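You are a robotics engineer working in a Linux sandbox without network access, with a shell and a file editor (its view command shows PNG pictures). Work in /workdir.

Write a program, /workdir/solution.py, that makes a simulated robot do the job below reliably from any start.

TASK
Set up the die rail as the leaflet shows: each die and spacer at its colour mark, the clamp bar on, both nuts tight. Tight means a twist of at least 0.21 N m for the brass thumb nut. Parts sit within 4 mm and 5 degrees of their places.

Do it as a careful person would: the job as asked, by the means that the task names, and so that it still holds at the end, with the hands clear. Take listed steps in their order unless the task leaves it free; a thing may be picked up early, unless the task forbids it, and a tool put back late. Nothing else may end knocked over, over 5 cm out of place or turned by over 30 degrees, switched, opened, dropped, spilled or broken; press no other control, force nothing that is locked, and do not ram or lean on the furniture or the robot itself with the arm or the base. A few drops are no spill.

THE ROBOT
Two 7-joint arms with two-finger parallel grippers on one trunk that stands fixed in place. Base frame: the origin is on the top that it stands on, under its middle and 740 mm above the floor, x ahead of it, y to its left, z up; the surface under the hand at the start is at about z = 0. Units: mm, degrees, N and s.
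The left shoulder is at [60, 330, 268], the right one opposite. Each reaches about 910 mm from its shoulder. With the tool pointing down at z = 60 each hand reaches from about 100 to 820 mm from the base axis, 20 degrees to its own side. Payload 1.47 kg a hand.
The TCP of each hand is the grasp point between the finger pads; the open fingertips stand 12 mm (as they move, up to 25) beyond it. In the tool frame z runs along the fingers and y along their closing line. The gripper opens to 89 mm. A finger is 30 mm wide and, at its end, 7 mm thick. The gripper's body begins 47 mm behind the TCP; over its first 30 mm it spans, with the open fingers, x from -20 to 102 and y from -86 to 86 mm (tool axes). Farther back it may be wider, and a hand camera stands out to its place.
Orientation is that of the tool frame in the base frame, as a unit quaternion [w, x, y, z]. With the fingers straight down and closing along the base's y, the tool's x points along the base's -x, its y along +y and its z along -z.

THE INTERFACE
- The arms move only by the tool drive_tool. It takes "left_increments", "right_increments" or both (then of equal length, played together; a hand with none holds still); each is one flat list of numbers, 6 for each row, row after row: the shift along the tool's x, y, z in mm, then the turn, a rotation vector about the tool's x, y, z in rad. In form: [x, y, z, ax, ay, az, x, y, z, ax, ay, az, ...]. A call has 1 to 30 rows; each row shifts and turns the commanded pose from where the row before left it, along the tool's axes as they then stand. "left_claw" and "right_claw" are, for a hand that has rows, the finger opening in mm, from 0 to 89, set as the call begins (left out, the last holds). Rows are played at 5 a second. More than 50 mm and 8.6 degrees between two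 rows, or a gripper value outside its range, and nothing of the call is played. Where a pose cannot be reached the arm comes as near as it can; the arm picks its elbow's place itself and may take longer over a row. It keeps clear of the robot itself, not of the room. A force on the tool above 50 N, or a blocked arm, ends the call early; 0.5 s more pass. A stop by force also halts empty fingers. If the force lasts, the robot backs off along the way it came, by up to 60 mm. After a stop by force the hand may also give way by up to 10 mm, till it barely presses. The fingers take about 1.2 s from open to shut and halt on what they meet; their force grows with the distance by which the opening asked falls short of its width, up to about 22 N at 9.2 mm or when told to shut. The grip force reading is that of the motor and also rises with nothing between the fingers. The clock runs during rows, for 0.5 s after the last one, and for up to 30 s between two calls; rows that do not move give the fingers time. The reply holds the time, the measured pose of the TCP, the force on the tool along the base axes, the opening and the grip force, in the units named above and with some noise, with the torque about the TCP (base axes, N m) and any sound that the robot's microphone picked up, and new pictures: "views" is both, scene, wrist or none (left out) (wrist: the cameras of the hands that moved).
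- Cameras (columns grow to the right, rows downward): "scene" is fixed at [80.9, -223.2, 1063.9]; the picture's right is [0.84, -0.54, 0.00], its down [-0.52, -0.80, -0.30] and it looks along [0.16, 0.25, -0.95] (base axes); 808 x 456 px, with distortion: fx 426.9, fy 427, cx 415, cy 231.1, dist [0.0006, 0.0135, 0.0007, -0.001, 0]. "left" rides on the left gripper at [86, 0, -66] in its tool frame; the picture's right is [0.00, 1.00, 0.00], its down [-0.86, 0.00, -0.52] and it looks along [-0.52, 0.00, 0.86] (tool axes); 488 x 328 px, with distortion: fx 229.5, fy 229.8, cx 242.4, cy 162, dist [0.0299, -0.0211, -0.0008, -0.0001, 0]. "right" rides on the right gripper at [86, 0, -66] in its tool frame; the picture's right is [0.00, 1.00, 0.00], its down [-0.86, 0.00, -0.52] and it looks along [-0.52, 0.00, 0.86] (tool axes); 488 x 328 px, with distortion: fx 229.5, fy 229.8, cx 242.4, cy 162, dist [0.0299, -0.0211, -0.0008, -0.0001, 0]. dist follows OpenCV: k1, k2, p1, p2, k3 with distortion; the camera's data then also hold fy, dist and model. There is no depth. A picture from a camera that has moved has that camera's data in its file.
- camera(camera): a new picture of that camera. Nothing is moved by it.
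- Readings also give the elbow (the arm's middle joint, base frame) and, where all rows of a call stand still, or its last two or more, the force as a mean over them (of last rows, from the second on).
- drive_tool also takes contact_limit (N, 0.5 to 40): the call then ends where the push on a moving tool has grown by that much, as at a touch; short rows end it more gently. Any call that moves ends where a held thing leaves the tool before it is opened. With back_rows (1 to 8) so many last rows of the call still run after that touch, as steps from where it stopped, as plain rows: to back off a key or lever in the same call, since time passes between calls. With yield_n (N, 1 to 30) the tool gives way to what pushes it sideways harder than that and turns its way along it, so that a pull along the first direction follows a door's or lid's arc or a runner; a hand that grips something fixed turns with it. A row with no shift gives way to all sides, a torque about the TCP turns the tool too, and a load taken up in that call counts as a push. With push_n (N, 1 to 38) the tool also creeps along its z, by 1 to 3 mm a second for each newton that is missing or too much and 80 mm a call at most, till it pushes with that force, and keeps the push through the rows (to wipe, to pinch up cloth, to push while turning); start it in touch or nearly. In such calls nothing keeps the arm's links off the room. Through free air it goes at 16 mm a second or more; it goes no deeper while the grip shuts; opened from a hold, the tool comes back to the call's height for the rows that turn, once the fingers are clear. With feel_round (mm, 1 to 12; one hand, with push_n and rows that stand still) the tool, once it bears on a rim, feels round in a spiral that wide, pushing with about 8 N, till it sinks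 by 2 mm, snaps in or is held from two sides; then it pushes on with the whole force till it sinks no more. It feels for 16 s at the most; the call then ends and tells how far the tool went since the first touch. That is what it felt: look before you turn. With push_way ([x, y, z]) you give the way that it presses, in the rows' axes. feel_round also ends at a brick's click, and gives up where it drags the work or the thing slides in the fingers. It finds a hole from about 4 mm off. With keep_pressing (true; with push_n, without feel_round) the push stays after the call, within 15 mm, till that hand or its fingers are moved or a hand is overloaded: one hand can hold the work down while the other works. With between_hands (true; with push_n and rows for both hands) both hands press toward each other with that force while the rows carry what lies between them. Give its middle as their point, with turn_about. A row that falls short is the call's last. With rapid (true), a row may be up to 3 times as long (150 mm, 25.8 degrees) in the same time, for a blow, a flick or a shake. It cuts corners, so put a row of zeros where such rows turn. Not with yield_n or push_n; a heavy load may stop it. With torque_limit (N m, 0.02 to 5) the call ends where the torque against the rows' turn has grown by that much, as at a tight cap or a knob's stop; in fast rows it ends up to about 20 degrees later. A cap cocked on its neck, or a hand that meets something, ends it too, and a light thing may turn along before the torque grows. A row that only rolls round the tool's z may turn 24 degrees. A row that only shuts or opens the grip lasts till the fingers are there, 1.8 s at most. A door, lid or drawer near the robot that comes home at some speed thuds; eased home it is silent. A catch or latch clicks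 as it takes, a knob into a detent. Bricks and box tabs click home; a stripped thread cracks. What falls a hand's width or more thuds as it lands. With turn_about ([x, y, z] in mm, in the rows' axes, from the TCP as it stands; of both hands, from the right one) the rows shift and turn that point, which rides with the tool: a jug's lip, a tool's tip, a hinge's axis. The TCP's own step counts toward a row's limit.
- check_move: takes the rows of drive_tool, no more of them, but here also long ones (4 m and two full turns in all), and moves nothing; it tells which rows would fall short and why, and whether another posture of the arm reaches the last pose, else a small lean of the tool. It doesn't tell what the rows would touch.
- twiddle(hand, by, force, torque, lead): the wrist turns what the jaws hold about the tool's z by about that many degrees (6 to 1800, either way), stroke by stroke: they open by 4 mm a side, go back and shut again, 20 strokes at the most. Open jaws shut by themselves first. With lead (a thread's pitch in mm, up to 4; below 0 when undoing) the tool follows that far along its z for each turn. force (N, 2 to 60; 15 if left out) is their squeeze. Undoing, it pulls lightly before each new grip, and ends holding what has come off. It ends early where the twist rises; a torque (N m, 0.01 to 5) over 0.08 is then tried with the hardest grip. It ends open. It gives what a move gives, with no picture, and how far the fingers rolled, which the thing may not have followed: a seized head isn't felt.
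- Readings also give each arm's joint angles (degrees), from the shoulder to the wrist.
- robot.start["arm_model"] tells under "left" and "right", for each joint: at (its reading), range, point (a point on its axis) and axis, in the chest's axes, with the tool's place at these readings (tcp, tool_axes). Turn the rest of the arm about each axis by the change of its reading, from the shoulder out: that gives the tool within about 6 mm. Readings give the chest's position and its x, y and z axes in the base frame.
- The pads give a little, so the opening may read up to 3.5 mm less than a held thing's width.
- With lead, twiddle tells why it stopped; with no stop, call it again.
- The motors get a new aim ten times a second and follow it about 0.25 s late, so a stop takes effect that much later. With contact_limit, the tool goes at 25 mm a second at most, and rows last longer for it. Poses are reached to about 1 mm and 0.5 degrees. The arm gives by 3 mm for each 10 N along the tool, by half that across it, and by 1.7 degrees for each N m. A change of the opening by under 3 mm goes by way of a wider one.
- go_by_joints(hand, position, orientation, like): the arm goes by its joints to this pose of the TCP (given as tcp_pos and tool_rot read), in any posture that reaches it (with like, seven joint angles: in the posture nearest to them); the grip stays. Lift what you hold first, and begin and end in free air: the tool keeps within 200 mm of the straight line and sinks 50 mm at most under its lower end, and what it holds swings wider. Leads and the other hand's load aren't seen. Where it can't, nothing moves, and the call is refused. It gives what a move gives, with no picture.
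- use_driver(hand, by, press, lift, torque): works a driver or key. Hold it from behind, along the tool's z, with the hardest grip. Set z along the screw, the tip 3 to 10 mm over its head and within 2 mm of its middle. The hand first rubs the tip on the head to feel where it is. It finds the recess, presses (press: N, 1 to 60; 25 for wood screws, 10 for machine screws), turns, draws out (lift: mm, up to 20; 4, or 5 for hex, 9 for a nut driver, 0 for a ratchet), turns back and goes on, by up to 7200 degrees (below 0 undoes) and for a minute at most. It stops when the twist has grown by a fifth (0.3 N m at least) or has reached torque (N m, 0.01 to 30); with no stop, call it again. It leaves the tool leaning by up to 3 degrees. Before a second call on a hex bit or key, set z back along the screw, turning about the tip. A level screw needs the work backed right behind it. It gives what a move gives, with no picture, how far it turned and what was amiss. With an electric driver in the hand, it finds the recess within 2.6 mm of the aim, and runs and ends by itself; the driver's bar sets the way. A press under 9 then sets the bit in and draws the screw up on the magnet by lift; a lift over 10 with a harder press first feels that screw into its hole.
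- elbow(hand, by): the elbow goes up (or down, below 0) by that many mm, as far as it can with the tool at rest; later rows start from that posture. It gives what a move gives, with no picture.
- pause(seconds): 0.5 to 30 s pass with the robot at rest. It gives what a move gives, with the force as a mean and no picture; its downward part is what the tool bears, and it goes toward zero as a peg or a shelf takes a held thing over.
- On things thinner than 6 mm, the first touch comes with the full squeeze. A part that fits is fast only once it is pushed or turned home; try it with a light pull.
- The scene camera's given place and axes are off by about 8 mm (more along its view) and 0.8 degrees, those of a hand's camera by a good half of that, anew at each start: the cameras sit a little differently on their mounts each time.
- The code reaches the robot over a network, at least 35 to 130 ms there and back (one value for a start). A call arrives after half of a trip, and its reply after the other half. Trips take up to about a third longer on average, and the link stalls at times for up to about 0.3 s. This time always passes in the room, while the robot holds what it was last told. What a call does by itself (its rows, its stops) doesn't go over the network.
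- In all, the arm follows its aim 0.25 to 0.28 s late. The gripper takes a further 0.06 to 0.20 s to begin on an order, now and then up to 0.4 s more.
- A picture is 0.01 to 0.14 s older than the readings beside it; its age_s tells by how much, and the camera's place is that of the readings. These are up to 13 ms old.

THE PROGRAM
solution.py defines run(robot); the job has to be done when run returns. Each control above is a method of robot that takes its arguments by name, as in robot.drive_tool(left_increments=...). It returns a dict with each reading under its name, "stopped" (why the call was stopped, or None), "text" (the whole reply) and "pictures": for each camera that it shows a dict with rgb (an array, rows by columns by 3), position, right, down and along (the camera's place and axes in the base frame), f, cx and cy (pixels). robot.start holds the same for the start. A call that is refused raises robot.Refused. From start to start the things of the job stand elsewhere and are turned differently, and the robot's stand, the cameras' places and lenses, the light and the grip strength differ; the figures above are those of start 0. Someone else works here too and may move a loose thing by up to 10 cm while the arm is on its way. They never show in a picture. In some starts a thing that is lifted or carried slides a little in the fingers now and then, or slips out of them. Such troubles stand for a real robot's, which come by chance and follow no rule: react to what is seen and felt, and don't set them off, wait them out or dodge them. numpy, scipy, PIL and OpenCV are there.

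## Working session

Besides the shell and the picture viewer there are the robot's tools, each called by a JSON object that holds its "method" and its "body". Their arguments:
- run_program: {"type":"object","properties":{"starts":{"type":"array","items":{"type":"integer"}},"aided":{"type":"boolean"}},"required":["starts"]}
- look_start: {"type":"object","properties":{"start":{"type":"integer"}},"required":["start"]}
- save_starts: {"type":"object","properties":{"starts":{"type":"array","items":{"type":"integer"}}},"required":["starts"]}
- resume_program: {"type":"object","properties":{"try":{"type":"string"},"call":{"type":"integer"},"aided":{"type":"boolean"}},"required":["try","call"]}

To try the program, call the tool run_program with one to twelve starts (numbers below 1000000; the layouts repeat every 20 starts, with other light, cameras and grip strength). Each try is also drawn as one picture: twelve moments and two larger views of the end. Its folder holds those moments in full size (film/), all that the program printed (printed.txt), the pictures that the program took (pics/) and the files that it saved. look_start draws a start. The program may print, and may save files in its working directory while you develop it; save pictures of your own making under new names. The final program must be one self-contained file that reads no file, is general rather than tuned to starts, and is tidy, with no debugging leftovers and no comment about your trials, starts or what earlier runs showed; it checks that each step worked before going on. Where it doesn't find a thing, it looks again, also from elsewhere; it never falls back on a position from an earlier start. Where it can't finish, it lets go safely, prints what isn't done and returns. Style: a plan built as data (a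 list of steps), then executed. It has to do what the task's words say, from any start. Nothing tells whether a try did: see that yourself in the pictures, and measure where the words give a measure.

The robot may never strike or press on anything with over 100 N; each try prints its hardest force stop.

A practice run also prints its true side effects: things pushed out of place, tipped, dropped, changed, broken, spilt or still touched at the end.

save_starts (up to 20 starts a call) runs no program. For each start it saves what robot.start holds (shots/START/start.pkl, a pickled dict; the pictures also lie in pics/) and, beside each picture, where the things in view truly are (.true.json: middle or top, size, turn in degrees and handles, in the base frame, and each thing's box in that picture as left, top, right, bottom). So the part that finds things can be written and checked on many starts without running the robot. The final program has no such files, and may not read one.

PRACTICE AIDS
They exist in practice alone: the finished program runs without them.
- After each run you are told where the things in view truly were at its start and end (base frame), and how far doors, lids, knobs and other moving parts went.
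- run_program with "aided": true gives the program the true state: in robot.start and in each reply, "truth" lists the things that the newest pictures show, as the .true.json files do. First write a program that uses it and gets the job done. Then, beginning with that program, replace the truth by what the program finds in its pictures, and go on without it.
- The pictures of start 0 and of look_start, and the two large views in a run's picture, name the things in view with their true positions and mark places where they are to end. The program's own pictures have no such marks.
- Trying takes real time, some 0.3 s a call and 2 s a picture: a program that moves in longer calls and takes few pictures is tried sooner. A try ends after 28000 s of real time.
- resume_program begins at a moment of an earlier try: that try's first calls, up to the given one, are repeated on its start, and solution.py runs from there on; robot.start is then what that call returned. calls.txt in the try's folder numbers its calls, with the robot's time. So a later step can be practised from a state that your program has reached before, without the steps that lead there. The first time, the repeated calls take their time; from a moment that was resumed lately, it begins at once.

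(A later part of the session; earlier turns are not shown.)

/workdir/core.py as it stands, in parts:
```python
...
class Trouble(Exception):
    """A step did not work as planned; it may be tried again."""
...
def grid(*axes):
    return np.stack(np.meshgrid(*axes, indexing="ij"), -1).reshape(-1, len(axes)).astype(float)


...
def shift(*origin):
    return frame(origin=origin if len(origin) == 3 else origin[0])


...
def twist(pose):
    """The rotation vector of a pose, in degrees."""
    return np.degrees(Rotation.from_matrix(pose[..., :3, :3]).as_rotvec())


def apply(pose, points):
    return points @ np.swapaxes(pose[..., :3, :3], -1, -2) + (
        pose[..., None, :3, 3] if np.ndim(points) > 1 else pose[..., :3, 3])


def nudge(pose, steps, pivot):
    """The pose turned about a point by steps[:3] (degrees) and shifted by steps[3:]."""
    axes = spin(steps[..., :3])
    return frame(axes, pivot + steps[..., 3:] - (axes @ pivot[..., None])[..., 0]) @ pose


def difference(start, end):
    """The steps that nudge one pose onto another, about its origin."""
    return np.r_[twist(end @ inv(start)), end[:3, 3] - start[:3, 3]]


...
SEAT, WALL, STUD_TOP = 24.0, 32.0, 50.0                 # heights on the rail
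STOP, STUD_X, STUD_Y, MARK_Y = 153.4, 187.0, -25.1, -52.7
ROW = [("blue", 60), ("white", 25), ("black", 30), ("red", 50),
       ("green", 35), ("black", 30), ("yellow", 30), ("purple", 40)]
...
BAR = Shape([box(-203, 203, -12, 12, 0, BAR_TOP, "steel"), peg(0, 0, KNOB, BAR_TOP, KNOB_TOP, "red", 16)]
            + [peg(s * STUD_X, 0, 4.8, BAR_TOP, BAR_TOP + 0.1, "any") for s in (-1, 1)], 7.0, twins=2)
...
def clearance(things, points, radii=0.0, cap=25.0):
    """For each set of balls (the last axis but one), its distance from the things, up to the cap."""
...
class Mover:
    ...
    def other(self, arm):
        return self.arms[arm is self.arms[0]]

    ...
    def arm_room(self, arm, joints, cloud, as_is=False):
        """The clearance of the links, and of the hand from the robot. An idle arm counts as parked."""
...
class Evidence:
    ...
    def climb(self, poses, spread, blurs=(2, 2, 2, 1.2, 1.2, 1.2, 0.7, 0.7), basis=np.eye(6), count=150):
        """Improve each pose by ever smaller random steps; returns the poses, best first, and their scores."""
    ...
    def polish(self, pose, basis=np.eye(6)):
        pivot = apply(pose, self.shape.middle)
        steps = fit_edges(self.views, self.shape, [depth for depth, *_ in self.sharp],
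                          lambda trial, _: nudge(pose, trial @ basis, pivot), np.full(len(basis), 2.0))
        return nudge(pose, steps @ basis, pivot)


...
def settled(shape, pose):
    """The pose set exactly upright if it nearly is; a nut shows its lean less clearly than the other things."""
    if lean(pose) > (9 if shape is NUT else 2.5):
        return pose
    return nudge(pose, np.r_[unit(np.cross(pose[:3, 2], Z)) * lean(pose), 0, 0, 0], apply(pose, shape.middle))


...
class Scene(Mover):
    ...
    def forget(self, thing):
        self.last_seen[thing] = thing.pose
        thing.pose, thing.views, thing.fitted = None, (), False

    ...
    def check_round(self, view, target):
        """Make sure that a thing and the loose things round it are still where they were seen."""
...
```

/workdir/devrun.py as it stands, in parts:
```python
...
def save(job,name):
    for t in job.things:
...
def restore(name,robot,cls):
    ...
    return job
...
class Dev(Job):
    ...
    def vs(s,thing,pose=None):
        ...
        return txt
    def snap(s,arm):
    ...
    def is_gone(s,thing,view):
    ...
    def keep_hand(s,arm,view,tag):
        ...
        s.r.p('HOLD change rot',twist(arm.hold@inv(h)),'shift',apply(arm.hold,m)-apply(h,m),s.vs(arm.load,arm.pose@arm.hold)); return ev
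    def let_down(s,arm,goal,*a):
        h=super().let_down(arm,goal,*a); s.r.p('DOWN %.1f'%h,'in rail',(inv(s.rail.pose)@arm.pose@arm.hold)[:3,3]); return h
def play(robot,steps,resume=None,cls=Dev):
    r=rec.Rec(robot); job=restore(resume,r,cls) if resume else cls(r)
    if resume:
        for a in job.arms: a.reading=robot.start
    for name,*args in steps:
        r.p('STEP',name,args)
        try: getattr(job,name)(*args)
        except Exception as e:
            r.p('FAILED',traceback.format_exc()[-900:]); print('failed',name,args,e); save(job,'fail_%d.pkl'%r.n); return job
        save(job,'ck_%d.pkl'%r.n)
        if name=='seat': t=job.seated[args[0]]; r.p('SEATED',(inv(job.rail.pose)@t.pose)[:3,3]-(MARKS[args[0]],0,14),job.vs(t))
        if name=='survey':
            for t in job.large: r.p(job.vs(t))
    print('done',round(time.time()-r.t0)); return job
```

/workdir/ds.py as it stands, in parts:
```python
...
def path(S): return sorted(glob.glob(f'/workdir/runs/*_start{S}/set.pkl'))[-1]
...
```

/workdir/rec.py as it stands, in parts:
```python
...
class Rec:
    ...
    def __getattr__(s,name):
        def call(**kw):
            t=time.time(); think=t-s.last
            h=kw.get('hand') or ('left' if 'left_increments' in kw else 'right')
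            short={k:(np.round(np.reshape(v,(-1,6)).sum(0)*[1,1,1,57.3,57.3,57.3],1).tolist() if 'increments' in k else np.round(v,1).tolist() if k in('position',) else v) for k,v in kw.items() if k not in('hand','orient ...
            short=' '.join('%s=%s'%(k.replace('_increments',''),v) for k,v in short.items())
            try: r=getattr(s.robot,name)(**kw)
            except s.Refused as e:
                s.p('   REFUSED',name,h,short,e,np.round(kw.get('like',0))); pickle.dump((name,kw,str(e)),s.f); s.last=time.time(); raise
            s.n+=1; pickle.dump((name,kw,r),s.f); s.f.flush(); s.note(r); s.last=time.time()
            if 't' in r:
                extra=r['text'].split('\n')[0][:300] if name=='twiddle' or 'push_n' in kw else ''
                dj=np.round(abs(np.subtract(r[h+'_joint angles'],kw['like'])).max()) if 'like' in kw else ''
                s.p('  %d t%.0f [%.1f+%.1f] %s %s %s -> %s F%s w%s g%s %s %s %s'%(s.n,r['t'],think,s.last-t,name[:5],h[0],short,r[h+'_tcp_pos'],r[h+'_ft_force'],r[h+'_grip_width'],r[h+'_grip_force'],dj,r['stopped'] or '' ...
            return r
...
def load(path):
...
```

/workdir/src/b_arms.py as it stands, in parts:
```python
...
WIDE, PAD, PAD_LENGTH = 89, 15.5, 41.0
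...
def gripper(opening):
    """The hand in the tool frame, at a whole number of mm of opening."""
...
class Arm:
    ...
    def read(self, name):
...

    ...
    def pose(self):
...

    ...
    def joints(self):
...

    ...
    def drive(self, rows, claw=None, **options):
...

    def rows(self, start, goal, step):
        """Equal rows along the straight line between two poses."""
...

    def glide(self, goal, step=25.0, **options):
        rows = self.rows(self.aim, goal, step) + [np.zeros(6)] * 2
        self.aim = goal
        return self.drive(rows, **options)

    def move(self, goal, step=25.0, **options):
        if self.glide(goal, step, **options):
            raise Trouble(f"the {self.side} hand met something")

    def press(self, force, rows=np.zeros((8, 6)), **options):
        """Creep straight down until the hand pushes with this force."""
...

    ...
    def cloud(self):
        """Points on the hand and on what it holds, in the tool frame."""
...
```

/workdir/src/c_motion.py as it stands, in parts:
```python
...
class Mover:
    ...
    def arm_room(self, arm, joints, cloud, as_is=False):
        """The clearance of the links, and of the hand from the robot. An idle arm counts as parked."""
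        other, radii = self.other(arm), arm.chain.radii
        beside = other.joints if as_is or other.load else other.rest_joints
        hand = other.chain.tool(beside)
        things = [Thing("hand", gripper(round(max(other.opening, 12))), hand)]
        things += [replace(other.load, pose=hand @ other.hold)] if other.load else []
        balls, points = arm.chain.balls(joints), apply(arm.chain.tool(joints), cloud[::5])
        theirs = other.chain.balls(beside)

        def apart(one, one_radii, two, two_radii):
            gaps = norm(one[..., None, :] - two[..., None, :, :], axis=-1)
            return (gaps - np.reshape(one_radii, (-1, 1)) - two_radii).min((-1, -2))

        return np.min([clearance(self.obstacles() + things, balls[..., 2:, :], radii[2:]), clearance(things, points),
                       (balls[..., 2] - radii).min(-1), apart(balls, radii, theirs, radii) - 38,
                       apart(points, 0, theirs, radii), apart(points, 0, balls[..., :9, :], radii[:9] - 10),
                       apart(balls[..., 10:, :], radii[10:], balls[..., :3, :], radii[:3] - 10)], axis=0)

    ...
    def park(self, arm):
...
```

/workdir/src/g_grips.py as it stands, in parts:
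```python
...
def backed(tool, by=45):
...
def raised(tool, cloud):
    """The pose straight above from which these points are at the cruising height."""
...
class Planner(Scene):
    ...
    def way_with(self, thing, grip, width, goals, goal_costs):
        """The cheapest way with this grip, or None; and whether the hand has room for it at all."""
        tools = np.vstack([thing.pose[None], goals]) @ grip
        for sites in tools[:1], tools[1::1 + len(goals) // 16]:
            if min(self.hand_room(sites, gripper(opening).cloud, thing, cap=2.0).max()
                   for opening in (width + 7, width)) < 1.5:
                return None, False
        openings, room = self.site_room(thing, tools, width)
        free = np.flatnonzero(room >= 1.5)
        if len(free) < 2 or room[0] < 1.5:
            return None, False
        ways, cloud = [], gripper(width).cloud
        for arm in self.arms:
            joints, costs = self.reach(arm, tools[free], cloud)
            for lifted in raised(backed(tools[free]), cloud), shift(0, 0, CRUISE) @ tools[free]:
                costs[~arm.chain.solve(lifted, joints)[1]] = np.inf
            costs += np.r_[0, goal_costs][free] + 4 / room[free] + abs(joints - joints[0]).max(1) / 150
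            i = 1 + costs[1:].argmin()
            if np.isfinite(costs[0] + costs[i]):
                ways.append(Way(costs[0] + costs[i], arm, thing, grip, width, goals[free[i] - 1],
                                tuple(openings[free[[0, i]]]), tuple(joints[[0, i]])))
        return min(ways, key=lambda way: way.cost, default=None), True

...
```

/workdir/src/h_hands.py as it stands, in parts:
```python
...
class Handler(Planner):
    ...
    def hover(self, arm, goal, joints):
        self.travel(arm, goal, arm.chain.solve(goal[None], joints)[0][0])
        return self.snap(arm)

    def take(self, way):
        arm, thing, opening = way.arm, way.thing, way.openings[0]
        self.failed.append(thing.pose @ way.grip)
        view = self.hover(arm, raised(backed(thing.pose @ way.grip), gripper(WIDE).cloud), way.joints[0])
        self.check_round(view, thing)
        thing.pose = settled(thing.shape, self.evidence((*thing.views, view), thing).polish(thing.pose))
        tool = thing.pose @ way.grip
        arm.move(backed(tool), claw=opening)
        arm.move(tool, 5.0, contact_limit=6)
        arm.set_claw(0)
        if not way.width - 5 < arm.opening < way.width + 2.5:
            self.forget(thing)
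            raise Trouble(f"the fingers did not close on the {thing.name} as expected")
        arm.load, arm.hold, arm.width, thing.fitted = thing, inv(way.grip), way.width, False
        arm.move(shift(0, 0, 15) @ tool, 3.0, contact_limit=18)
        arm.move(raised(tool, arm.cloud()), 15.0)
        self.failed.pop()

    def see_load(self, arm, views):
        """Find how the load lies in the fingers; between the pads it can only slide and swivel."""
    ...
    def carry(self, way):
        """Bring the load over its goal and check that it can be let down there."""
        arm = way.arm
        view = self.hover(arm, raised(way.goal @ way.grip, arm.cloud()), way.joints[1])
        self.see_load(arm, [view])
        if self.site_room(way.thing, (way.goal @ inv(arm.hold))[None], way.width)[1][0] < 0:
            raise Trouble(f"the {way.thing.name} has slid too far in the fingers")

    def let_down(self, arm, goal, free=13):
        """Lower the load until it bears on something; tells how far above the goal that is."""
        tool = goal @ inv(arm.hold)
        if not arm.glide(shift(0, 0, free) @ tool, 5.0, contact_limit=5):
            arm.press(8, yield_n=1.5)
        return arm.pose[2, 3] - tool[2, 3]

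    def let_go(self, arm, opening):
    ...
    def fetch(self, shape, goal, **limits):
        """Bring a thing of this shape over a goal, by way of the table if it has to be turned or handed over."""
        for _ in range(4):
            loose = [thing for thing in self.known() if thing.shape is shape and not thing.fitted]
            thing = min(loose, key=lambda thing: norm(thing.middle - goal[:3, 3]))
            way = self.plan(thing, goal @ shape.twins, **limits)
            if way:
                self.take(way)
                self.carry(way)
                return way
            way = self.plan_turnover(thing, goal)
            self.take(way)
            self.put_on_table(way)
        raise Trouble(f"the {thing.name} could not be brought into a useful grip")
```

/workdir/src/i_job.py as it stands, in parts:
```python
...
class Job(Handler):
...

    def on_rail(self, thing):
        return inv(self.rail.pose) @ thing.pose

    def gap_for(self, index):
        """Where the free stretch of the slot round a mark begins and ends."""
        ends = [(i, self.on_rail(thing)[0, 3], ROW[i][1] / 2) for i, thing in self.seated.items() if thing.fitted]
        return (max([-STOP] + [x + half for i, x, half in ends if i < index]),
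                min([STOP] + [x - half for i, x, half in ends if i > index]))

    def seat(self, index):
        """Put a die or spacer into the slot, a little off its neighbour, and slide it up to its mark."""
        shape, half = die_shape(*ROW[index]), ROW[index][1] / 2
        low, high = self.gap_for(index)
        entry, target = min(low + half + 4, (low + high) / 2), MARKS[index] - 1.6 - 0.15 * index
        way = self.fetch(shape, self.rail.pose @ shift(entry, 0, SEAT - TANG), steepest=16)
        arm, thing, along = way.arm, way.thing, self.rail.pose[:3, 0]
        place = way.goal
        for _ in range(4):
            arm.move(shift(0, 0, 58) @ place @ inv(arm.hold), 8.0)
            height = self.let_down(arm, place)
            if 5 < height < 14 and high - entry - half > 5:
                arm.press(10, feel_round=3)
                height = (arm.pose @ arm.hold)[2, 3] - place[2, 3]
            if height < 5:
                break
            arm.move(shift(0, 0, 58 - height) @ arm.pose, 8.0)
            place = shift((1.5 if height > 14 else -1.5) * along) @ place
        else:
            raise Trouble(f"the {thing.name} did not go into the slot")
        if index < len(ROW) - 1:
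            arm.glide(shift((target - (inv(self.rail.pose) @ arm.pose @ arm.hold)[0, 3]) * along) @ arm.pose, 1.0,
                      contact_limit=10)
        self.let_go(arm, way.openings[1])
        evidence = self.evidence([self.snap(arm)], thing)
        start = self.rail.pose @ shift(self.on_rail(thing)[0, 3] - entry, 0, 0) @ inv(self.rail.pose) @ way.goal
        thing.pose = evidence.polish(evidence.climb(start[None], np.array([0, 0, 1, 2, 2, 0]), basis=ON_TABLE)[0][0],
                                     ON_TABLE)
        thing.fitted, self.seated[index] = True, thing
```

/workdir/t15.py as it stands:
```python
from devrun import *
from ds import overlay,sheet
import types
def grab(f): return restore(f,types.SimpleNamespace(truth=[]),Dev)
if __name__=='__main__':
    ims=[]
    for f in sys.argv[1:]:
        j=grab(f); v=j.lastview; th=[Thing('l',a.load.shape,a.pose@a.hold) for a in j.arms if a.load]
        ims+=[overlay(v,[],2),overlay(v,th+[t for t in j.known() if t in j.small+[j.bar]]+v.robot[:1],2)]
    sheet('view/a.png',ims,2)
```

View /workdir/runs/014_start2/film.png

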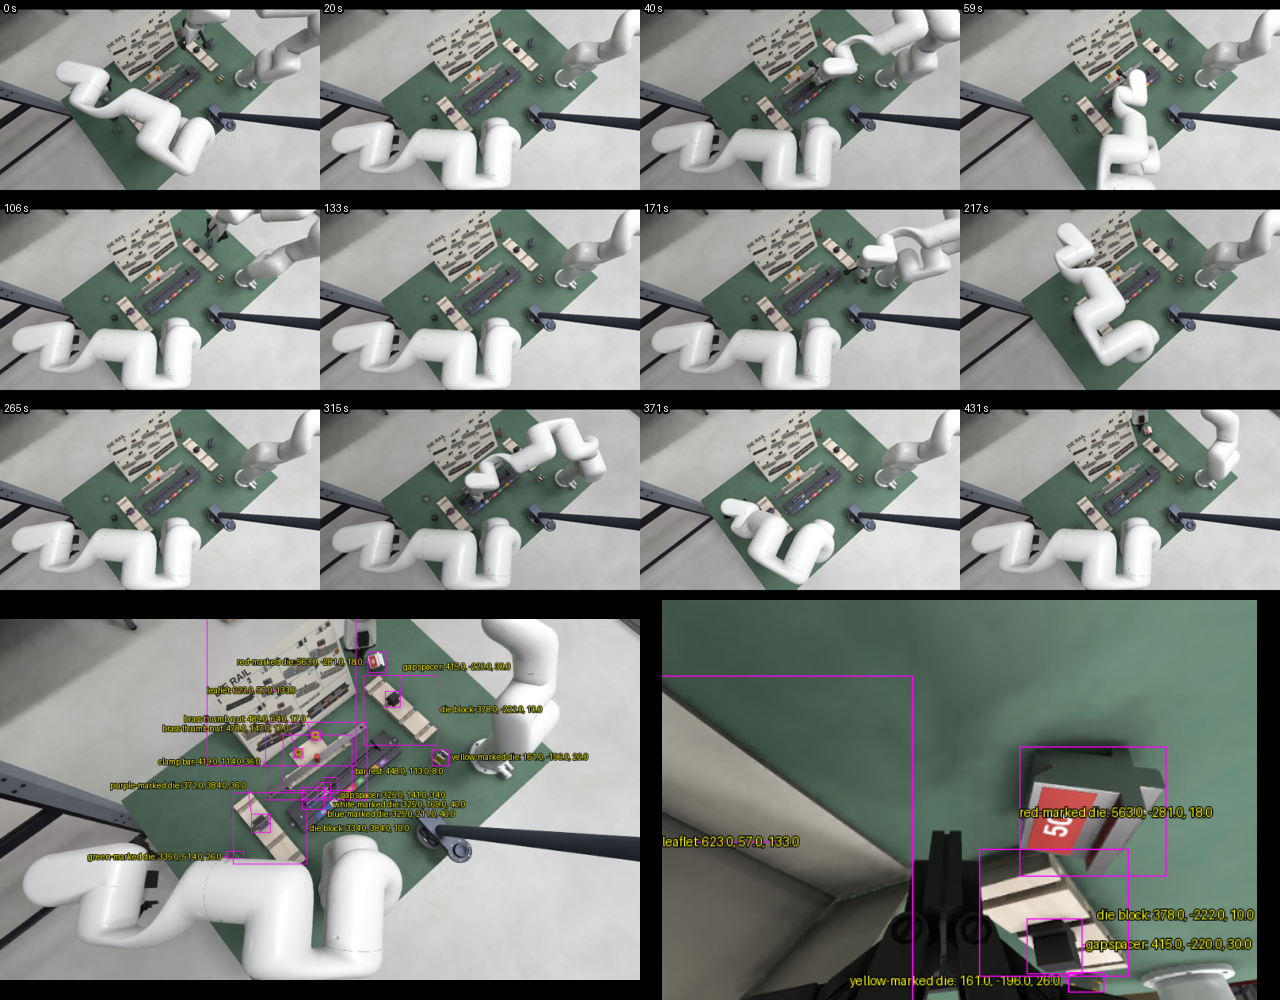

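```bash
cd /workdir && export OMP_NUM_THREADS=1 OPENBLAS_NUM_THREADS=1 && python3 t15.py runs/014_start2/fail_*.pkl && python3 - <<'E'
import rec
L=rec.load('/workdir/runs/014_start2/rec.pkl')
for i,(n,kw,r) in enumerate(L):
    if i>=134 and isinstance(r,dict):
        print(i,n,r['t'],[ (t['centre'],t['yaw'],t['tilt']) for t in r.get('truth') or [] if 'red' in t['name']], [l for l in r['text'].split('\n') if 'sound' in l or 'hear' in l or 'micro' in l])
print(L[-1][2]['text'])
E
```

```text
134 drive_tool 403.0 [([592.0, -222.0, 26.0], 149.0, 0)] []
135 drive_tool 404.7 [([592.0, -222.0, 26.0], 149.0, 0)] []
136 drive_tool 405.6 [([592.0, -222.0, 26.0], 149.0, 0)] []
137 go_by_joints 418.9 [([592.0, -222.0, 26.0], 149.0, 0)] []
138 go_by_joints 421.0 [([592.0, -222.0, 26.0], 149.0, 0)] []
139 drive_tool 422.6 [([592.0, -222.0, 26.0], 149.0, 0)] []
140 drive_tool 425.3 [([563.0, -281.0, 18.0], 152.0, 103)] []
141 drive_tool 428.3 [([563.0, -281.0, 18.0], 152.0, 103)] []
142 drive_tool 430.5 [([563.0, -281.0, 18.0], 152.0, 103)] []
t: 430.5
left_tcp_pos: [350.2, 629.8, 320.0]
left_tool_rot: [0.002, 0.906, 0.423, 0.0]
left_ft_force: [0.9, 0.0, 0.4]
left_mean force: [0.04, 0.09, -0.15]
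left_torque: [-0.01, 0.01, 0.0]
left_grip_width: 88.9
left_grip_force: 0.0
left_joint angles: [-47.1, -12.0, 1.0, 114.6, 0.4, 77.5, 3.8]
left_elbow: [55.8, 322.1, 567.1]
right_tcp_pos: [596.3, -224.5, 63.9]
right_tool_rot: [-0.033, 0.956, -0.262, -0.125]
right_ft_force: [-1.0, -0.1, 0.4]
right_mean force: [0.09, -0.05, 0.19]
right_torque: [-0.02, -0.02, 0.01]
right_grip_width: 0.1
right_grip_force: 17.7
right_joint angles: [7.2, 34.6, 0.7, 95.3, 9.8, 62.3, 33.0]
right_elbow: [266.6, -302.4, 479.4]
right joints allow a turn about the tool's z of: [160.0, -250.0]
chest position: [0.1, 0.1, 268.1]
chest axes: [[1.0, 0.0, 0.0], [0.0, 1.0, 0.0], [0.0, 0.0, 1.0]]
```

View /workdir/view/a.png

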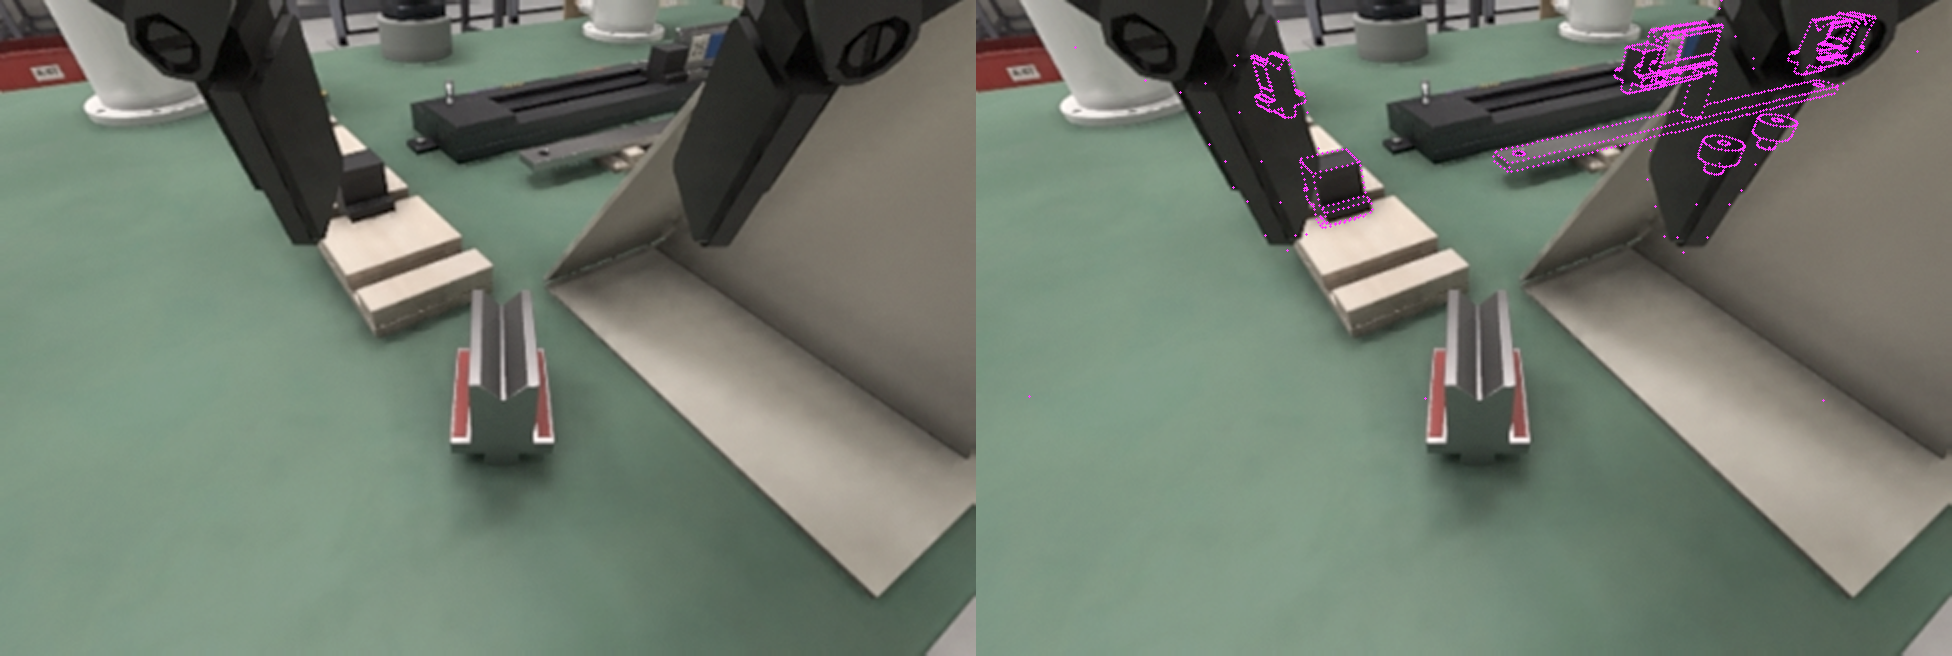

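{"method": "resume_program", "body": {"try": "014_start5", "call": 154}}

```text
start 5: the program ran to its end; ended at 701 s after 1611 calls; force stops 0; side effects: none; picture: runs/015_start5/film.png
truly, at the start (base frame, mm): green-marked die middle [175.0, 247.0, 26.0], turned 83.0 degrees; gap spacer middle [279.0, 381.0, 20.0], turned 117.0 degrees; purple-marked die middle [395.0, 346.0, 24.0], turned -18.0 degrees; white-marked die middle [586.0, 308.0, 26.0], turned 50.0 degrees; yellow-marked die middle [136.0, -213.0, 26.0], turned -103.0 degrees; blue-marked die middle [342.0, -342.0, 36.0], turned -90.0 degrees; gap spacer middle [413.0, -408.0, 19.0], turned -160.0 degrees; red-marked die middle [563.0, -276.0, 26.0], turned -71.0 degrees; clamp bar middle [426.0, -38.0, 36.0], turned -91.0 degrees; brass thumb nut middle [494.0, 87.0, 11.0], turned 16.0 degrees; brass thumb nut middle [477.0, -118.0, 11.0], turned -94.0 degrees; die block middle [379.0, 283.0, 10.0], turned -91.0 degrees; die block middle [379.0, -342.0, 10.0], turned -90.0 degrees; leaflet middle [629.0, -3.0, 133.0], turned -90.0 degrees; bar rest middle [455.0, -38.0, 8.0], turned -91.0 degrees
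truly, at the end (base frame, mm): green-marked die middle [175.0, 247.0, 26.0], turned 83.0 degrees; gap spacer middle [325.0, 39.0, 34.0], turned 90.0 degrees; purple-marked die middle [395.0, 346.0, 24.0], turned -18.0 degrees; white-marked die middle [325.0, 69.0, 40.0], turned 90.0 degrees; yellow-marked die middle [136.0, -213.0, 26.0], turned -103.0 degrees; blue-marked die middle [325.0, 112.0, 40.0], turned -90.0 degrees; red-marked die middle [325.0, -4.0, 40.0], turned -90.0 degrees; clamp bar middle [426.0, -38.0, 36.0], turned -91.0 degrees; brass thumb nut middle [494.0, 87.0, 11.0], turned 16.0 degrees; brass thumb nut middle [477.0, -118.0, 11.0], turned -94.0 degrees; bar rest middle [455.0, -38.0, 8.0], turned -91.0 degrees; leaflet middle [629.0, -3.0, 133.0], turned -90.0 degrees; die block middle [379.0, 283.0, 10.0], turned -91.0 degrees; die block middle [379.0, -342.0, 10.0], turned -89.0 degrees
```

```bash
cd /workdir && export OMP_NUM_THREADS=1 OPENBLAS_NUM_THREADS=1 && cat > t17.py <<'E'
from t15 import *
import re,collections
job=grab('runs/014_start5/fail_154.pkl'); D=pickle.load(open('runs/015_start5/probe.pkl','rb'))
c=collections.Counter(re.sub(r'-?[\d.]+','N',d[-1])[:230] for d in D)
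for k,v in c.most_common(30): print(v,k)
E
python3 t17.py
```

```text
775 every row is in reach
149 right hand would fall short: row N (row N: the arm would meet the robot's body; short by N mm and N degrees; another posture of the arm reaches the last pose)
133 left hand would fall short: row N (row N: the arm would meet the robot's body; short by N mm and N degrees; another posture of the arm reaches the last pose)
99 left hand would fall short: row N (row N: the arm would meet the other arm; short by N mm and N degrees; no clear posture reaches the last pose from here; it does with the tool turned by [N, N, N] degrees about the base axes)
89 right hand would fall short: row N (row N: the arm would meet the other arm; short by N mm and N degrees; no clear posture reaches the last pose from here; it does with the tool turned by [N, N, N] degrees about the base axes)
68 right hand would fall short: row N (row N: the arm would meet the robot's body; short by N mm and N degrees; no clear posture reaches the last pose from here; it does with the tool turned by [N, N, N] degrees about the base axes)
62 left hand would fall short: row N (row N: the arm would meet the robot's body; short by N mm and N degrees; no clear posture reaches the last pose from here; it does with the tool turned by [N, N, N] degrees about the base axes)
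34 left hand would fall short: row N (row N: the arm would meet the other arm; short by N mm and N degrees; no clear posture reaches the last pose from here)
32 right hand would fall short: row N (row N: the arm would meet the other arm; short by N mm and N degrees; no clear posture reaches the last pose from here)
26 right hand would fall short: row N (row N: joint N at its end (N is at the shoulder); short by N mm and N degrees; another posture of the arm reaches the last pose)
24 left hand would fall short: row N (row N: joint N at its end (N is at the shoulder); short by N mm and N degrees; another posture of the arm reaches the last pose)
21 left hand would fall short: row N (row N: the arm would meet the robot's body; short by N mm and N degrees; no clear posture reaches the last pose from here)
20 right hand would fall short: row N (row N: the arm would meet the robot's body; short by N mm and N degrees; no clear posture reaches the last pose from here)
15 left hand would fall short: row N (row N: joint N, N at its end (N is at the shoulder); short by N mm and N degrees; another posture of the arm reaches the last pose)
15 right hand would fall short: row N (row N: joint N, N at its end (N is at the shoulder); short by N mm and N degrees; another posture of the arm reaches the last pose)
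8 left hand would fall short: row N (row N: the arm would meet the other arm; short by N mm and N degrees; another posture of the arm reaches the last pose)
7 right hand would fall short: row N (row N: joint N at its end (N is at the shoulder); short by N mm and N degrees; no clear posture reaches the last pose from here; it does with the tool turned by [N, N, N] degrees about the base 
6 left hand would fall short: row N (row N: joint N at its end (N is at the shoulder); short by N mm and N degrees; no clear posture reaches the last pose from here; it does with the tool turned by [N, N, N] degrees about the base a
6 right hand would fall short: row N (row N: the arm would meet the other arm; short by N mm and N degrees; another posture of the arm reaches the last pose)
5 left hand would fall short: row N (row N: joint N at its end (N is at the shoulder); short by N mm and N degrees; no clear posture reaches the last pose from here)
3 right hand would fall short: row N (row N: joint N at its end (N is at the shoulder); short by N mm and N degrees; no clear posture reaches the last pose from here)
1 left hand would fall short: row N (row N: joint N, N, N at its end (N is at the shoulder); short by N mm and N degrees; another posture of the arm reaches the last pose)
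1 right hand would fall short: row N (row N: joint N, N at its end (N is at the shoulder); short by N mm and N degrees; no clear posture reaches the last pose from here; it does with the tool turned by [N, N, N] degrees about the ba
1 right hand would fall short: row N (row N: joint N, N, N at its end (N is at the shoulder); short by N mm and N degrees; another posture of the arm reaches the last pose)
```

```bash
cd /workdir && export OMP_NUM_THREADS=1 OPENBLAS_NUM_THREADS=1 && cat > t17.py <<'E'
from t15 import *
job=grab('runs/014_start5/fail_154.pkl'); D=pickle.load(open('runs/015_start5/probe.pkl','rb'))
import matplotlib; matplotlib.use('Agg'); import matplotlib.pyplot as plt
E
python3 t17.py 2>&1 | tail -1; cat > t17.py <<'E'
from t15 import *
job=grab('runs/014_start5/fail_154.pkl'); D=pickle.load(open('runs/015_start5/probe.pkl','rb'))
job.things=job.things[:1]
R=[]
for n,(side,claw,g,j,v,oj,txt) in enumerate(D):
    arm=job.arms[side=='right']; o=job.other(arm); ok='no clear posture' not in txt; kind=0 if n%400<200 else 1 if n%400<300 else 2
    room=job.arm_room(arm,j[v],gripper(claw).cloud).max()
    c=[o.chain.points[0,:2],np.zeros(2),arm.chain.points[0,:2]][kind]
    ds=[norm((g[:3,3]-k*g[:3,2])[:2]-c) for k in (0,60,120,180,240,300)]
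    cam=norm(apply(g,np.array([86,0,-80.]))[:2]-c)
    R.append((kind,claw,ok,room,cam,*ds))
R=np.array(R); np.save('probe.npy',R)
for kind in range(3):
    r=R[R[:,0]==kind]; print('kind',kind,len(r),'mine ok & bad',((r[:,3]>8)&(r[:,2]==0)).sum(),'mine bad & ok',((r[:,3]<=8)&(r[:,2]==1)).sum(),'ok',r[:,2].sum())
    b=r[(r[:,3]>8)&(r[:,2]==0)]; print(b[np.argsort(-b[:,3])][:14].round())
    for k in range(4,11): print(k,'min among ok',np.sort(r[r[:,2]==1][:,k])[:4].round())
E
python3 t17.py
```

```text
ModuleNotFoundError: No module named 'matplotlib'
kind 0 800 mine ok & bad 20 mine bad & ok 36 ok 433.0
[[  0.  89.   0.  25. 223. 140. 170. 200. 230. 260. 290.]
 [  0.  30.   0.  25.  86. 161. 159. 168. 186. 212. 242.]
 [  0.  89.   0.  25. 109. 130. 150. 173. 198. 224. 251.]
 [  0.  30.   0.  25.  85. 111. 135. 166. 202. 240. 279.]
 [  0.  89.   0.  25. 166. 156. 162. 170. 179. 189. 200.]
 [  0.  89.   0.  22. 150. 183. 183. 183. 183. 183. 183.]
 [  0.  30.   0.  21.  99. 134. 149. 163. 178. 193. 208.]
 [  0.  89.   0.  18. 184. 130. 145. 161. 176. 191. 207.]
 [  0.  30.   0.  12. 103. 169. 180. 192. 204. 217. 230.]
 [  0.  89.   0.  12. 245. 234. 215. 199. 186. 177. 173.]
 [  0.  89.   0.  12. 140. 128. 141. 154. 168. 181. 195.]
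 [  0.  89.   0.  11.  69. 133. 147. 161. 175. 190. 205.]
 [  0.  30.   0.  11.  95. 180. 180. 180. 180. 180. 180.]
 [  0.  89.   0.  11. 105. 155. 163. 172. 181. 192. 203.]]
4 min among ok [81. 90. 96. 97.]
5 min among ok [111. 111. 113. 120.]
6 min among ok [128. 129. 136. 138.]
7 min among ok [134. 137. 149. 149.]
8 min among ok [148. 150. 152. 154.]
9 min among ok [124. 144. 145. 147.]
10 min among ok [108. 132. 134. 135.]
kind 1 400 mine ok & bad 6 mine bad & ok 46 ok 338.0
[[  1.  89.   0.  25.  24. 101. 101. 101. 101. 101. 101.]
 [  1.  30.   0.  25.  14. 106. 100. 102. 113. 130. 151.]
 [  1.  30.   0.  25. 243. 178. 164. 150. 136. 123. 111.]
 [  1.  89.   0.  17.  19. 105. 105. 105. 105. 105. 105.]
 [  1.  30.   0.  16.  18. 102. 101. 102. 105. 111. 118.]
 [  1.  89.   0.  14. 138. 121. 114. 109. 106. 105. 106.]]
4 min among ok [27. 32. 36. 39.]
5 min among ok [91. 91. 92. 92.]
6 min among ok [69. 71. 80. 84.]
7 min among ok [55. 56. 57. 65.]
8 min among ok [30. 32. 43. 45.]
9 min among ok [23. 26. 28. 31.]
10 min among ok [19. 21. 29. 37.]
kind 2 400 mine ok & bad 11 mine bad & ok 3 ok 382.0
[[  2.  89.   0.  25.  92. 120. 123. 139. 165. 196. 231.]
 [  2.  89.   0.  25.  85. 154. 163. 176. 193. 213. 235.]
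 [  2.  89.   0.  25. 147. 117. 143. 170. 197. 226. 254.]
 [  2.  30.   0.  25.  84. 147. 150. 165. 188. 217. 250.]
 [  2.  89.   0.  25. 133. 119. 138. 161. 186. 213. 240.]
 [  2.  89.   0.  25. 182. 129. 171. 214. 256. 298. 341.]
 [  2.  30.   0.  25. 175. 119. 124. 141. 168. 200. 235.]
 [  2.  89.   0.  20.  55. 118. 129. 146. 167. 191. 215.]
 [  2.  89.   0.  19.  74. 133. 148. 167. 189. 213. 239.]
 [  2.  30.   0.  16. 164. 122. 130. 143. 161. 183. 206.]
 [  2.  30.   0.   9.  57. 111. 126. 147. 170. 195. 221.]]
4 min among ok [81. 92. 97. 98.]
5 min among ok [113. 115. 115. 118.]
6 min among ok [129. 134. 138. 141.]
7 min among ok [147. 149. 151. 154.]
8 min among ok [157. 161. 163. 163.]
9 min among ok [129. 173. 173. 175.]
10 min among ok [101. 175. 178. 180.]
```

```bash
cd /workdir && export OMP_NUM_THREADS=1 OPENBLAS_NUM_THREADS=1 && cat > t17.py <<'E'
from t15 import *
job=grab('runs/014_start5/fail_154.pkl'); D=pickle.load(open('runs/015_start5/probe.pkl','rb'))
job.things=job.things[:1]
R=[]
for n,(side,claw,g,j,v,oj,txt) in enumerate(D):
    arm=job.arms[side=='right']; o=job.other(arm); ok='no clear posture' not in txt; kind=0 if n%400<200 else 1 if n%400<300 else 2
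    room=job.arm_room(arm,j[v],gripper(claw).cloud).max()
    sh=gripper(claw); 
    f=lambda P: float(clearance(job.things,apply(g,P),cap=99.))
    c=sh.cloud
    R.append((kind,claw,ok,room,f(c),f(c[c[:,2]>-45]),f(c[(c[:,2]<-45)&(c[:,0]<40)]),f(c[c[:,0]>60]),f(np.array([[0,0,-k] for k in range(60,200,20)],float)),'joint' in txt))
R=np.array(R)
for kind in range(3):
    r=R[(R[:,0]==kind)&(R[:,3]>8)]
    b=r[(r[:,2]==0)]; print(b[np.argsort(-b[:,4])][:12].round())
    print([ (m,int(((r[:,4]>m)&(r[:,2]==0)).sum()),int(((r[:,4]<=m)&(r[:,2]==1)).sum())) for m in (2,10,15,20,25,30,40)])
E
python3 t17.py
```

```text
[[ 0. 89.  0. 12. 75. 99. 75. 99. 99.  0.]
 [ 0. 89.  0.  8. 58. 99. 78. 58. 99.  0.]
 [ 0. 89.  0. 22. 58. 67. 58. 71. 99.  0.]
 [ 0. 30.  0.  9. 55. 62. 55. 58. 99.  0.]
 [ 0. 30.  0.  9. 38. 56. 38. 99. 90.  0.]
 [ 0. 30.  0.  9. 35. 35. 36. 99. 99.  0.]
 [ 0. 89.  0. 25. 31. 31. 45. 99. 99.  0.]
 [ 0. 89.  0.  8. 29. 35. 29. 99. 92.  0.]
 [ 0. 89.  0. 25. 24. 43. 47. 24. 91.  0.]
 [ 0. 89.  0. 25. 22. 33. 22. 85. 99.  0.]
 [ 0. 89.  0. 11. 21. 58. 54. 21. 99.  0.]
 [ 0. 30.  0. 12. 20. 90. 85. 20. 99.  0.]]
[(2, 17, 4), (10, 14, 9), (15, 13, 13), (20, 11, 18), (25, 8, 30), (30, 7, 38), (40, 4, 71)]
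[[  1.  30.   0.  25.  49.  89.  54.  49.  97.   0.]
 [  1.  89.   0.  14. -16. -16. -13.  68.  50.   0.]
 [  1.  30.   0.  16. -24.  21.  15. -24.  38.   1.]
 [  1.  89.   0.  17. -26.  36.  27. -26.  67.   0.]
 [  1.  89.   0.  25. -28.  23.  20. -28.  52.   0.]
 [  1.  30.   0.  25. -28.  22.   6. -28.  37.   1.]]
[(2, 1, 27), (10, 1, 56), (15, 1, 80), (20, 1, 97), (25, 1, 113), (30, 1, 124), (40, 1, 154)]
[[  2.  89.   0.  25.  28.  28.  55.  98.  99.   0.]
 [  2.  89.   0.  25.  11.  11.  14.  61.  87.   0.]
 [  2.  89.   0.  25.   8.   8.  11.  51.  82.   0.]
 [  2.  30.   0.  16.   6.   6.   7.  75.  73.   0.]
 [  2.  89.   0.  25.   2.  78.  73.   2.  99.   0.]
 [  2.  30.   0.  25.   0.   0.   6.  86.  69.   0.]
 [  2.  30.   0.  25.  -3.  68.  47.  -3.  95.   0.]
 [  2.  89.   0.  25.  -4.  -2.  -4.  10.  68.   0.]
 [  2.  89.   0.  19.  -5.  57.  63.  -5.  94.   0.]
 [  2.  89.   0.  20. -25.  35.  42. -25.  74.   0.]
 [  2.  30.   0.   9. -26.  34.  39. -26.  68.   0.]]
[(2, 4, 1), (10, 2, 3), (15, 1, 9), (20, 1, 14), (25, 1, 24), (30, 0, 35), (40, 0, 61)]
```

```bash
cd /workdir && python3 - <<'E'
def sub(p,a,b):
    s=open(p).read(); assert s.count(a)==1,(p,a,s.count(a)); open(p,'w').write(s.replace(a,b))
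sub('src/c_motion.py',"apart(balls, radii, theirs, radii) - 38,","apart(balls, radii, theirs, radii) - 20,")
sub('src/b_arms.py','''        rows = self.rows(self.aim, goal, step) + [np.zeros(6)] * 2
        self.aim = goal
        return self.drive(rows, **options)

    def move(self, goal, step=25.0, **options):
        if self.glide(goal, step, **options):
            raise Trouble(f"the {self.side} hand met something")
''','''        """Go along a straight line; after a touch, the aim lies on that line, as far as the tool got."""
        start, steps = self.aim, difference(self.aim, goal)
        self.aim = goal
        stopped = self.drive(self.rows(start, goal, step) + [np.zeros(6)] * 2, **options)
        if stopped and "as was asked" in stopped:
            share = np.clip((self.pose - start)[:3, 3] @ steps[3:] / (steps[3:] @ steps[3:] + 1e-9), 0, 1)
            self.aim = nudge(start, share * steps, start[:3, 3])
        return stopped

    def move(self, goal, step=25.0, **options):
        if self.glide(goal, step, **options):
            raise Trouble(f"the {self.side} hand met something")
        if norm(difference(self.pose, goal)) > 7:
            self.aim = self.pose
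            raise Trouble(f"the {self.side} hand fell short of its goal")

    def may_reach(self, goal):
        """Whether the robot's own model allows a pose; it is asked only about poses near its body."""
        if norm(goal[:2, 3] - grid([60], [-330, 0, 330]), axis=1).min() > 250:
            return True
        move = inv(self.aim) @ goal
        row = np.r_[move[:3, 3], np.radians(twist(move))].tolist()
        return "no clear posture" not in self.robot.check_move(**{f"{self.side}_increments": row})["text"]
''')
sub('src/g_grips.py','''            if np.isfinite(costs[0] + costs[i]):
''','''            if np.isfinite(costs[0] + costs[i]) and all(
                    arm.may_reach(pose) for tool in tools[free[[0, i]]] for pose in (tool, raised(backed(tool), cloud))):
''')
sub('src/h_hands.py','''        view = self.hover(arm, raised(backed(thing.pose @ way.grip), gripper(WIDE).cloud), way.joints[0])
        self.check_round(view, thing)
        thing.pose = settled(thing.shape, self.evidence((*thing.views, view), thing).polish(thing.pose))
        tool = thing.pose @ way.grip
        arm.move(backed(tool), claw=opening)
''','''        self.hover(arm, raised(backed(thing.pose @ way.grip), gripper(WIDE).cloud), way.joints[0])
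        arm.move(backed(thing.pose @ way.grip), 5.0, claw=opening, contact_limit=6)
        view = self.snap(arm)
        self.check_round(view, thing)
        thing.pose = settled(thing.shape, self.evidence((*thing.views, view), thing).polish(thing.pose))
        tool = thing.pose @ way.grip
''')
sub('src/h_hands.py','''[0][0])
        return self.snap(arm)
''','''[0][0])
''')
sub('src/h_hands.py','''        view = self.hover(arm, raised(way.goal @ way.grip, arm.cloud()), way.joints[1])
        self.see_load(arm, [view])
''','''        self.hover(arm, raised(way.goal @ way.grip, arm.cloud()), way.joints[1])
        self.see_load(arm, [self.snap(arm)])
''')
sub('src/h_hands.py','''        if not arm.glide(shift(0, 0, free) @ tool, 5.0, contact_limit=5):
            arm.press(8, yield_n=1.5)
''','''        if arm.aim[2, 3] < tool[2, 3] + free or not arm.glide(shift(0, 0, free) @ tool, 5.0, contact_limit=5):
            arm.glide(shift(0, 0, -9) @ tool, 1.0, contact_limit=force)
''')
sub('src/h_hands.py','def let_down(self, arm, goal, free=13):','def let_down(self, arm, goal, force=4, free=13):')
sub('src/h_hands.py','''        for _ in range(4):
            loose''','''        for _ in range(4):
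            for arm in self.arms:
                self.park(arm)
            loose''')
s=open('src/i_job.py').read()
a=s.index('        place = way.goal\n')
s=s[:a]+'''        place = way.goal
        for _ in range(4):
            arm.move(shift(0, 0, 58) @ place @ inv(arm.hold), 8.0)
            height = self.let_down(arm, place, force=12)
            if height < 5:
                break
            arm.move(shift(0, 0, 58 - height) @ arm.aim, 8.0)
            if height > 14 or high - entry - half < 5:
                place = shift((1.8 if height > 14 else -1.5) * along) @ place
            else:
                place = shift(-2 * np.sign(self.across_error(arm)) * across) @ place
        else:
            raise Trouble(f"the {thing.name} did not go into the slot")
        if index < len(ROW) - 1:
            tool = arm.pose
            arm.move(shift(0, 0, 1.5) @ tool)
            arm.glide(shift((target - self.on_rail(tool @ arm.hold)[0]) * along) @ arm.aim, 1.0, contact_limit=10)
            arm.glide(shift(0, 0, -8) @ arm.aim, 1.0, contact_limit=3)
        self.let_go(arm, way.openings[1])
        thing.pose = shift((self.on_rail(thing.pose)[0] - entry) * along) @ way.goal
        view = self.snap(arm)
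        if self.is_gone(thing, view):
            self.forget(thing)
            raise Trouble(f"the {thing.name} is not in the slot")
        if ROW[index][0] != "black":
            evidence, basis = self.evidence([view], thing), np.r_[0, 0, 0, along][None]
            thing.pose = evidence.polish(evidence.climb(thing.pose[None], np.full(6, 2.0), basis=basis)[0][0], basis)
        thing.fitted, self.seated[index] = True, thing

    def lay_bar(self):
        """Lower the bar beside the dies, bring it up to them just over the studs, and thread it on."""
        way = self.fetch(BAR, self.rail.pose @ shift(0, STUD_Y, WALL), steepest=5)
        self.way = way
'''
s=s.replace('''    def on_rail(self, thing):
        return inv(self.rail.pose) @ thing.pose
''','''    def on_rail(self, pose):
        return (inv(self.rail.pose) @ pose)[:3, 3]
''').replace("self.on_rail(thing)[0, 3]","self.on_rail(thing.pose)[0]")
s=s.replace('''            if height > 14 or high - entry - half < 5:
                place = shift((1.8 if height > 14 else -1.5) * along) @ place
            else:
                place = shift(-2 * np.sign(self.across_error(arm)) * across) @ place
''','''            place = shift((1.8 if height > 14 else -1.5) * along) @ place
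''').replace('''            if height < 5:
                break
''','''            if 5 < height < 14 and high - entry - half > 5:
                arm.press(10, feel_round=3)
                arm.move(shift(0, 0, 3.5) @ arm.pose)
                arm.aim, height = arm.pose, (arm.pose @ arm.hold)[2, 3] - place[2, 3]
            if height < 5:
                break
''')
open('src/i_job.py','w').write(s)
sub('devrun.py','def let_down(s,arm,goal,*a):\n        h=super().let_down(arm,goal,*a)','def let_down(s,arm,goal,*a,**k):\n        h=super().let_down(arm,goal,*a,**k)')
sub('rec.py',"            s.n+=1; pickle","            if name=='check_move': s.last=time.time(); s.n+=1; s.checks+=1; return r\n            s.n+=1; pickle")
sub('rec.py',"s.n=0","s.n=0; s.checks=0")
sub('rec.py',"except s.Refused as e:\n","except s.Refused as e:\n")
E
python3 build.py; ls runs/014_start0/ck*; tail -3 runs/014_start0/calls.txt; head -3 runs/015_start5/calls.txt;  tail -2 runs/015_start5/calls.txt
cat > solution.py <<'E'
import sys; sys.path.insert(0,'/workdir')
from devrun import *
def run(robot): play(robot,[('lay_bar',)],'/workdir/runs/014_start0/ck_222.pkl')
E
```

```text
1555 lines; longest 121
runs/014_start0/ck_116.pkl
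runs/014_start0/ck_135.pkl
runs/014_start0/ck_154.pkl
runs/014_start0/ck_171.pkl
runs/014_start0/ck_188.pkl
runs/014_start0/ck_205.pkl
runs/014_start0/ck_222.pkl
runs/014_start0/ck_78.pkl
runs/014_start0/ck_97.pkl
220 589.4 s drive_tool
221 591.1 s drive_tool
222 591.8 s drive_tool
1 3.9 s go_by_joints
2 9.3 s go_by_joints
3 10.1 s drive_tool
1764 698.6 s check_move
1765 701.0 s drive_tool
```

```bash
cd /workdir && python3 - <<'E'
s=open('devrun.py').read()
s=s.replace("        for a in job.arms: a.reading=robot.start\n","        for a in job.arms: a.reading=robot.start\n        r.n=int(resume.split('_')[-1][:-4])\n")
s+='''
def resumed(robot,f):
    r=rec.Rec(robot); job=restore(f,r,Dev); r.n=int(f.split('_')[-1][:-4])
    for a in job.arms: a.reading=robot.start
    return job
'''
open('devrun.py','w').write(s)
E
cat > solution.py <<'E'
import sys; sys.path.insert(0,'/workdir')
from devrun import *
def run(robot):
    job=resumed(robot,'/workdir/runs/014_start0/ck_222.pkl'); job.lay_bar(); save(job,'ck_%d.pkl'%job.r.n)
    way=job.way; arm=way.arm; across=job.rail.pose[:3,1]
    def show(tag): print(tag,job.on_rail(arm.pose@arm.hold),twist(inv(way.goal)@arm.pose@arm.hold),arm.read('ft_force'),arm.read('torque'),job.vs(arm.load,arm.pose@arm.hold)[-42:],str(arm.reading['stopped'])[:20])
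    tool=way.goal@inv(arm.hold); show('hover')
    arm.glide(shift(21*Z-4*across)@tool,4.0,contact_limit=5); show('beside'); job.keep_hand(arm,job.snap(arm),'beside')
    arm.glide(shift(21*Z)@tool,1.0,contact_limit=5); show('over'); save(job,'ck_%d.pkl'%job.r.n)
    arm.glide(shift(-8*Z)@tool,1.0,contact_limit=12); show('down'); job.keep_hand(arm,job.snap(arm),'down'); save(job,'ck_%d.pkl'%job.r.n)
E
```

```text
(no output)
```

{"method": "resume_program", "body": {"try": "014_start0", "call": 222, "aided": true}}

```text
start 0: the program ran to its end; ended at 630 s after 32 calls; force stops 0; side effects: dr bar is still touched; picture: runs/016_start0/film.png
truly, at the start (base frame, mm): green-marked die middle [136.0, 125.0, 26.0], turned 169.0 degrees; gap spacer middle [302.0, 349.0, 30.0], turned -94.0 degrees; purple-marked die middle [377.0, 343.0, 36.0], turned -94.0 degrees; white-marked die middle [446.0, 220.0, 26.0], turned -54.0 degrees; yellow-marked die middle [308.0, -404.0, 26.0], turned 15.0 degrees; blue-marked die middle [285.0, -309.0, 36.0], turned -86.0 degrees; gap spacer middle [459.0, -400.0, 20.0], turned -177.0 degrees; red-marked die middle [562.0, -326.0, 26.0], turned -180.0 degrees; clamp bar middle [429.0, -23.0, 36.0], turned -92.0 degrees; brass thumb nut middle [496.0, 48.0, 11.0], turned 37.0 degrees; brass thumb nut middle [495.0, -133.0, 11.0], turned -1.0 degrees; bar rest middle [458.0, -24.0, 8.0], turned -92.0 degrees; leaflet middle [629.0, -10.0, 133.0], turned -90.0 degrees; die block middle [322.0, -307.0, 10.0], turned -86.0 degrees; die block middle [339.0, 346.0, 10.0], turned -94.0 degrees
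truly, at the end (base frame, mm): green-marked die middle [325.0, -41.0, 40.0], turned 90.0 degrees; gap spacer middle [325.0, 41.0, 34.0], turned -90.0 degrees; purple-marked die middle [325.0, -141.0, 40.0], turned -90.0 degrees; white-marked die middle [325.0, 69.0, 40.0], turned -90.0 degrees; yellow-marked die middle [325.0, -104.0, 40.0], turned 90.0 degrees; blue-marked die middle [325.0, 111.0, 40.0], turned -90.0 degrees; gap spacer middle [325.0, -74.0, 34.0], turned -90.0 degrees; red-marked die middle [325.0, 1.0, 40.0], turned -90.0 degrees; clamp bar middle [301.0, -10.0, 66.0], turned -90.0 degrees; brass thumb nut middle [496.0, 48.0, 11.0], turned 37.0 degrees; brass thumb nut middle [495.0, -133.0, 11.0], turned -1.0 degrees; bar rest middle [458.0, -24.0, 8.0], turned -92.0 degrees; die block middle [322.0, -307.0, 10.0], turned -86.0 degrees; leaflet middle [629.0, -10.0, 133.0], turned -90.0 degrees; die block middle [339.0, 346.0, 10.0], turned -94.0 degrees
hover [ -0.32 -24.73  92.18] [-0.23  0.11 -0.16] [-0.4  0.  -5. ] [0.   0.02 0.03] .3 | err [-1.   0.3 -2.3] dyaw -0.1 tilt 0 None
beside [  0.17 -28.53  52.58] [-0.23  0.11 -0.05] [ 0.   0.4 -5.8] [0.   0.01 0.01] .3 | err [-1.8 -0.2 -2.9] dyaw -0.0 tilt 0 None
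over [ -0.15 -25.57  53.16] [-0.46  0.11  0.18] [-3.  -0.2 -4.4] [0.02 0.12 0.06] 0.5 | err [-1.7  0.1 -2.3] dyaw 0.2 tilt 0 None
down [ -0.37 -25.03  42.18] [-0.23  0.69 -0.16] [-1.4  0.6 -4.9] [ 0.31  0.1  -0.03] .7 | err [-1.3  0.2 -2.3] dyaw -0.1 tilt 2 stopped in row 16 (r
```

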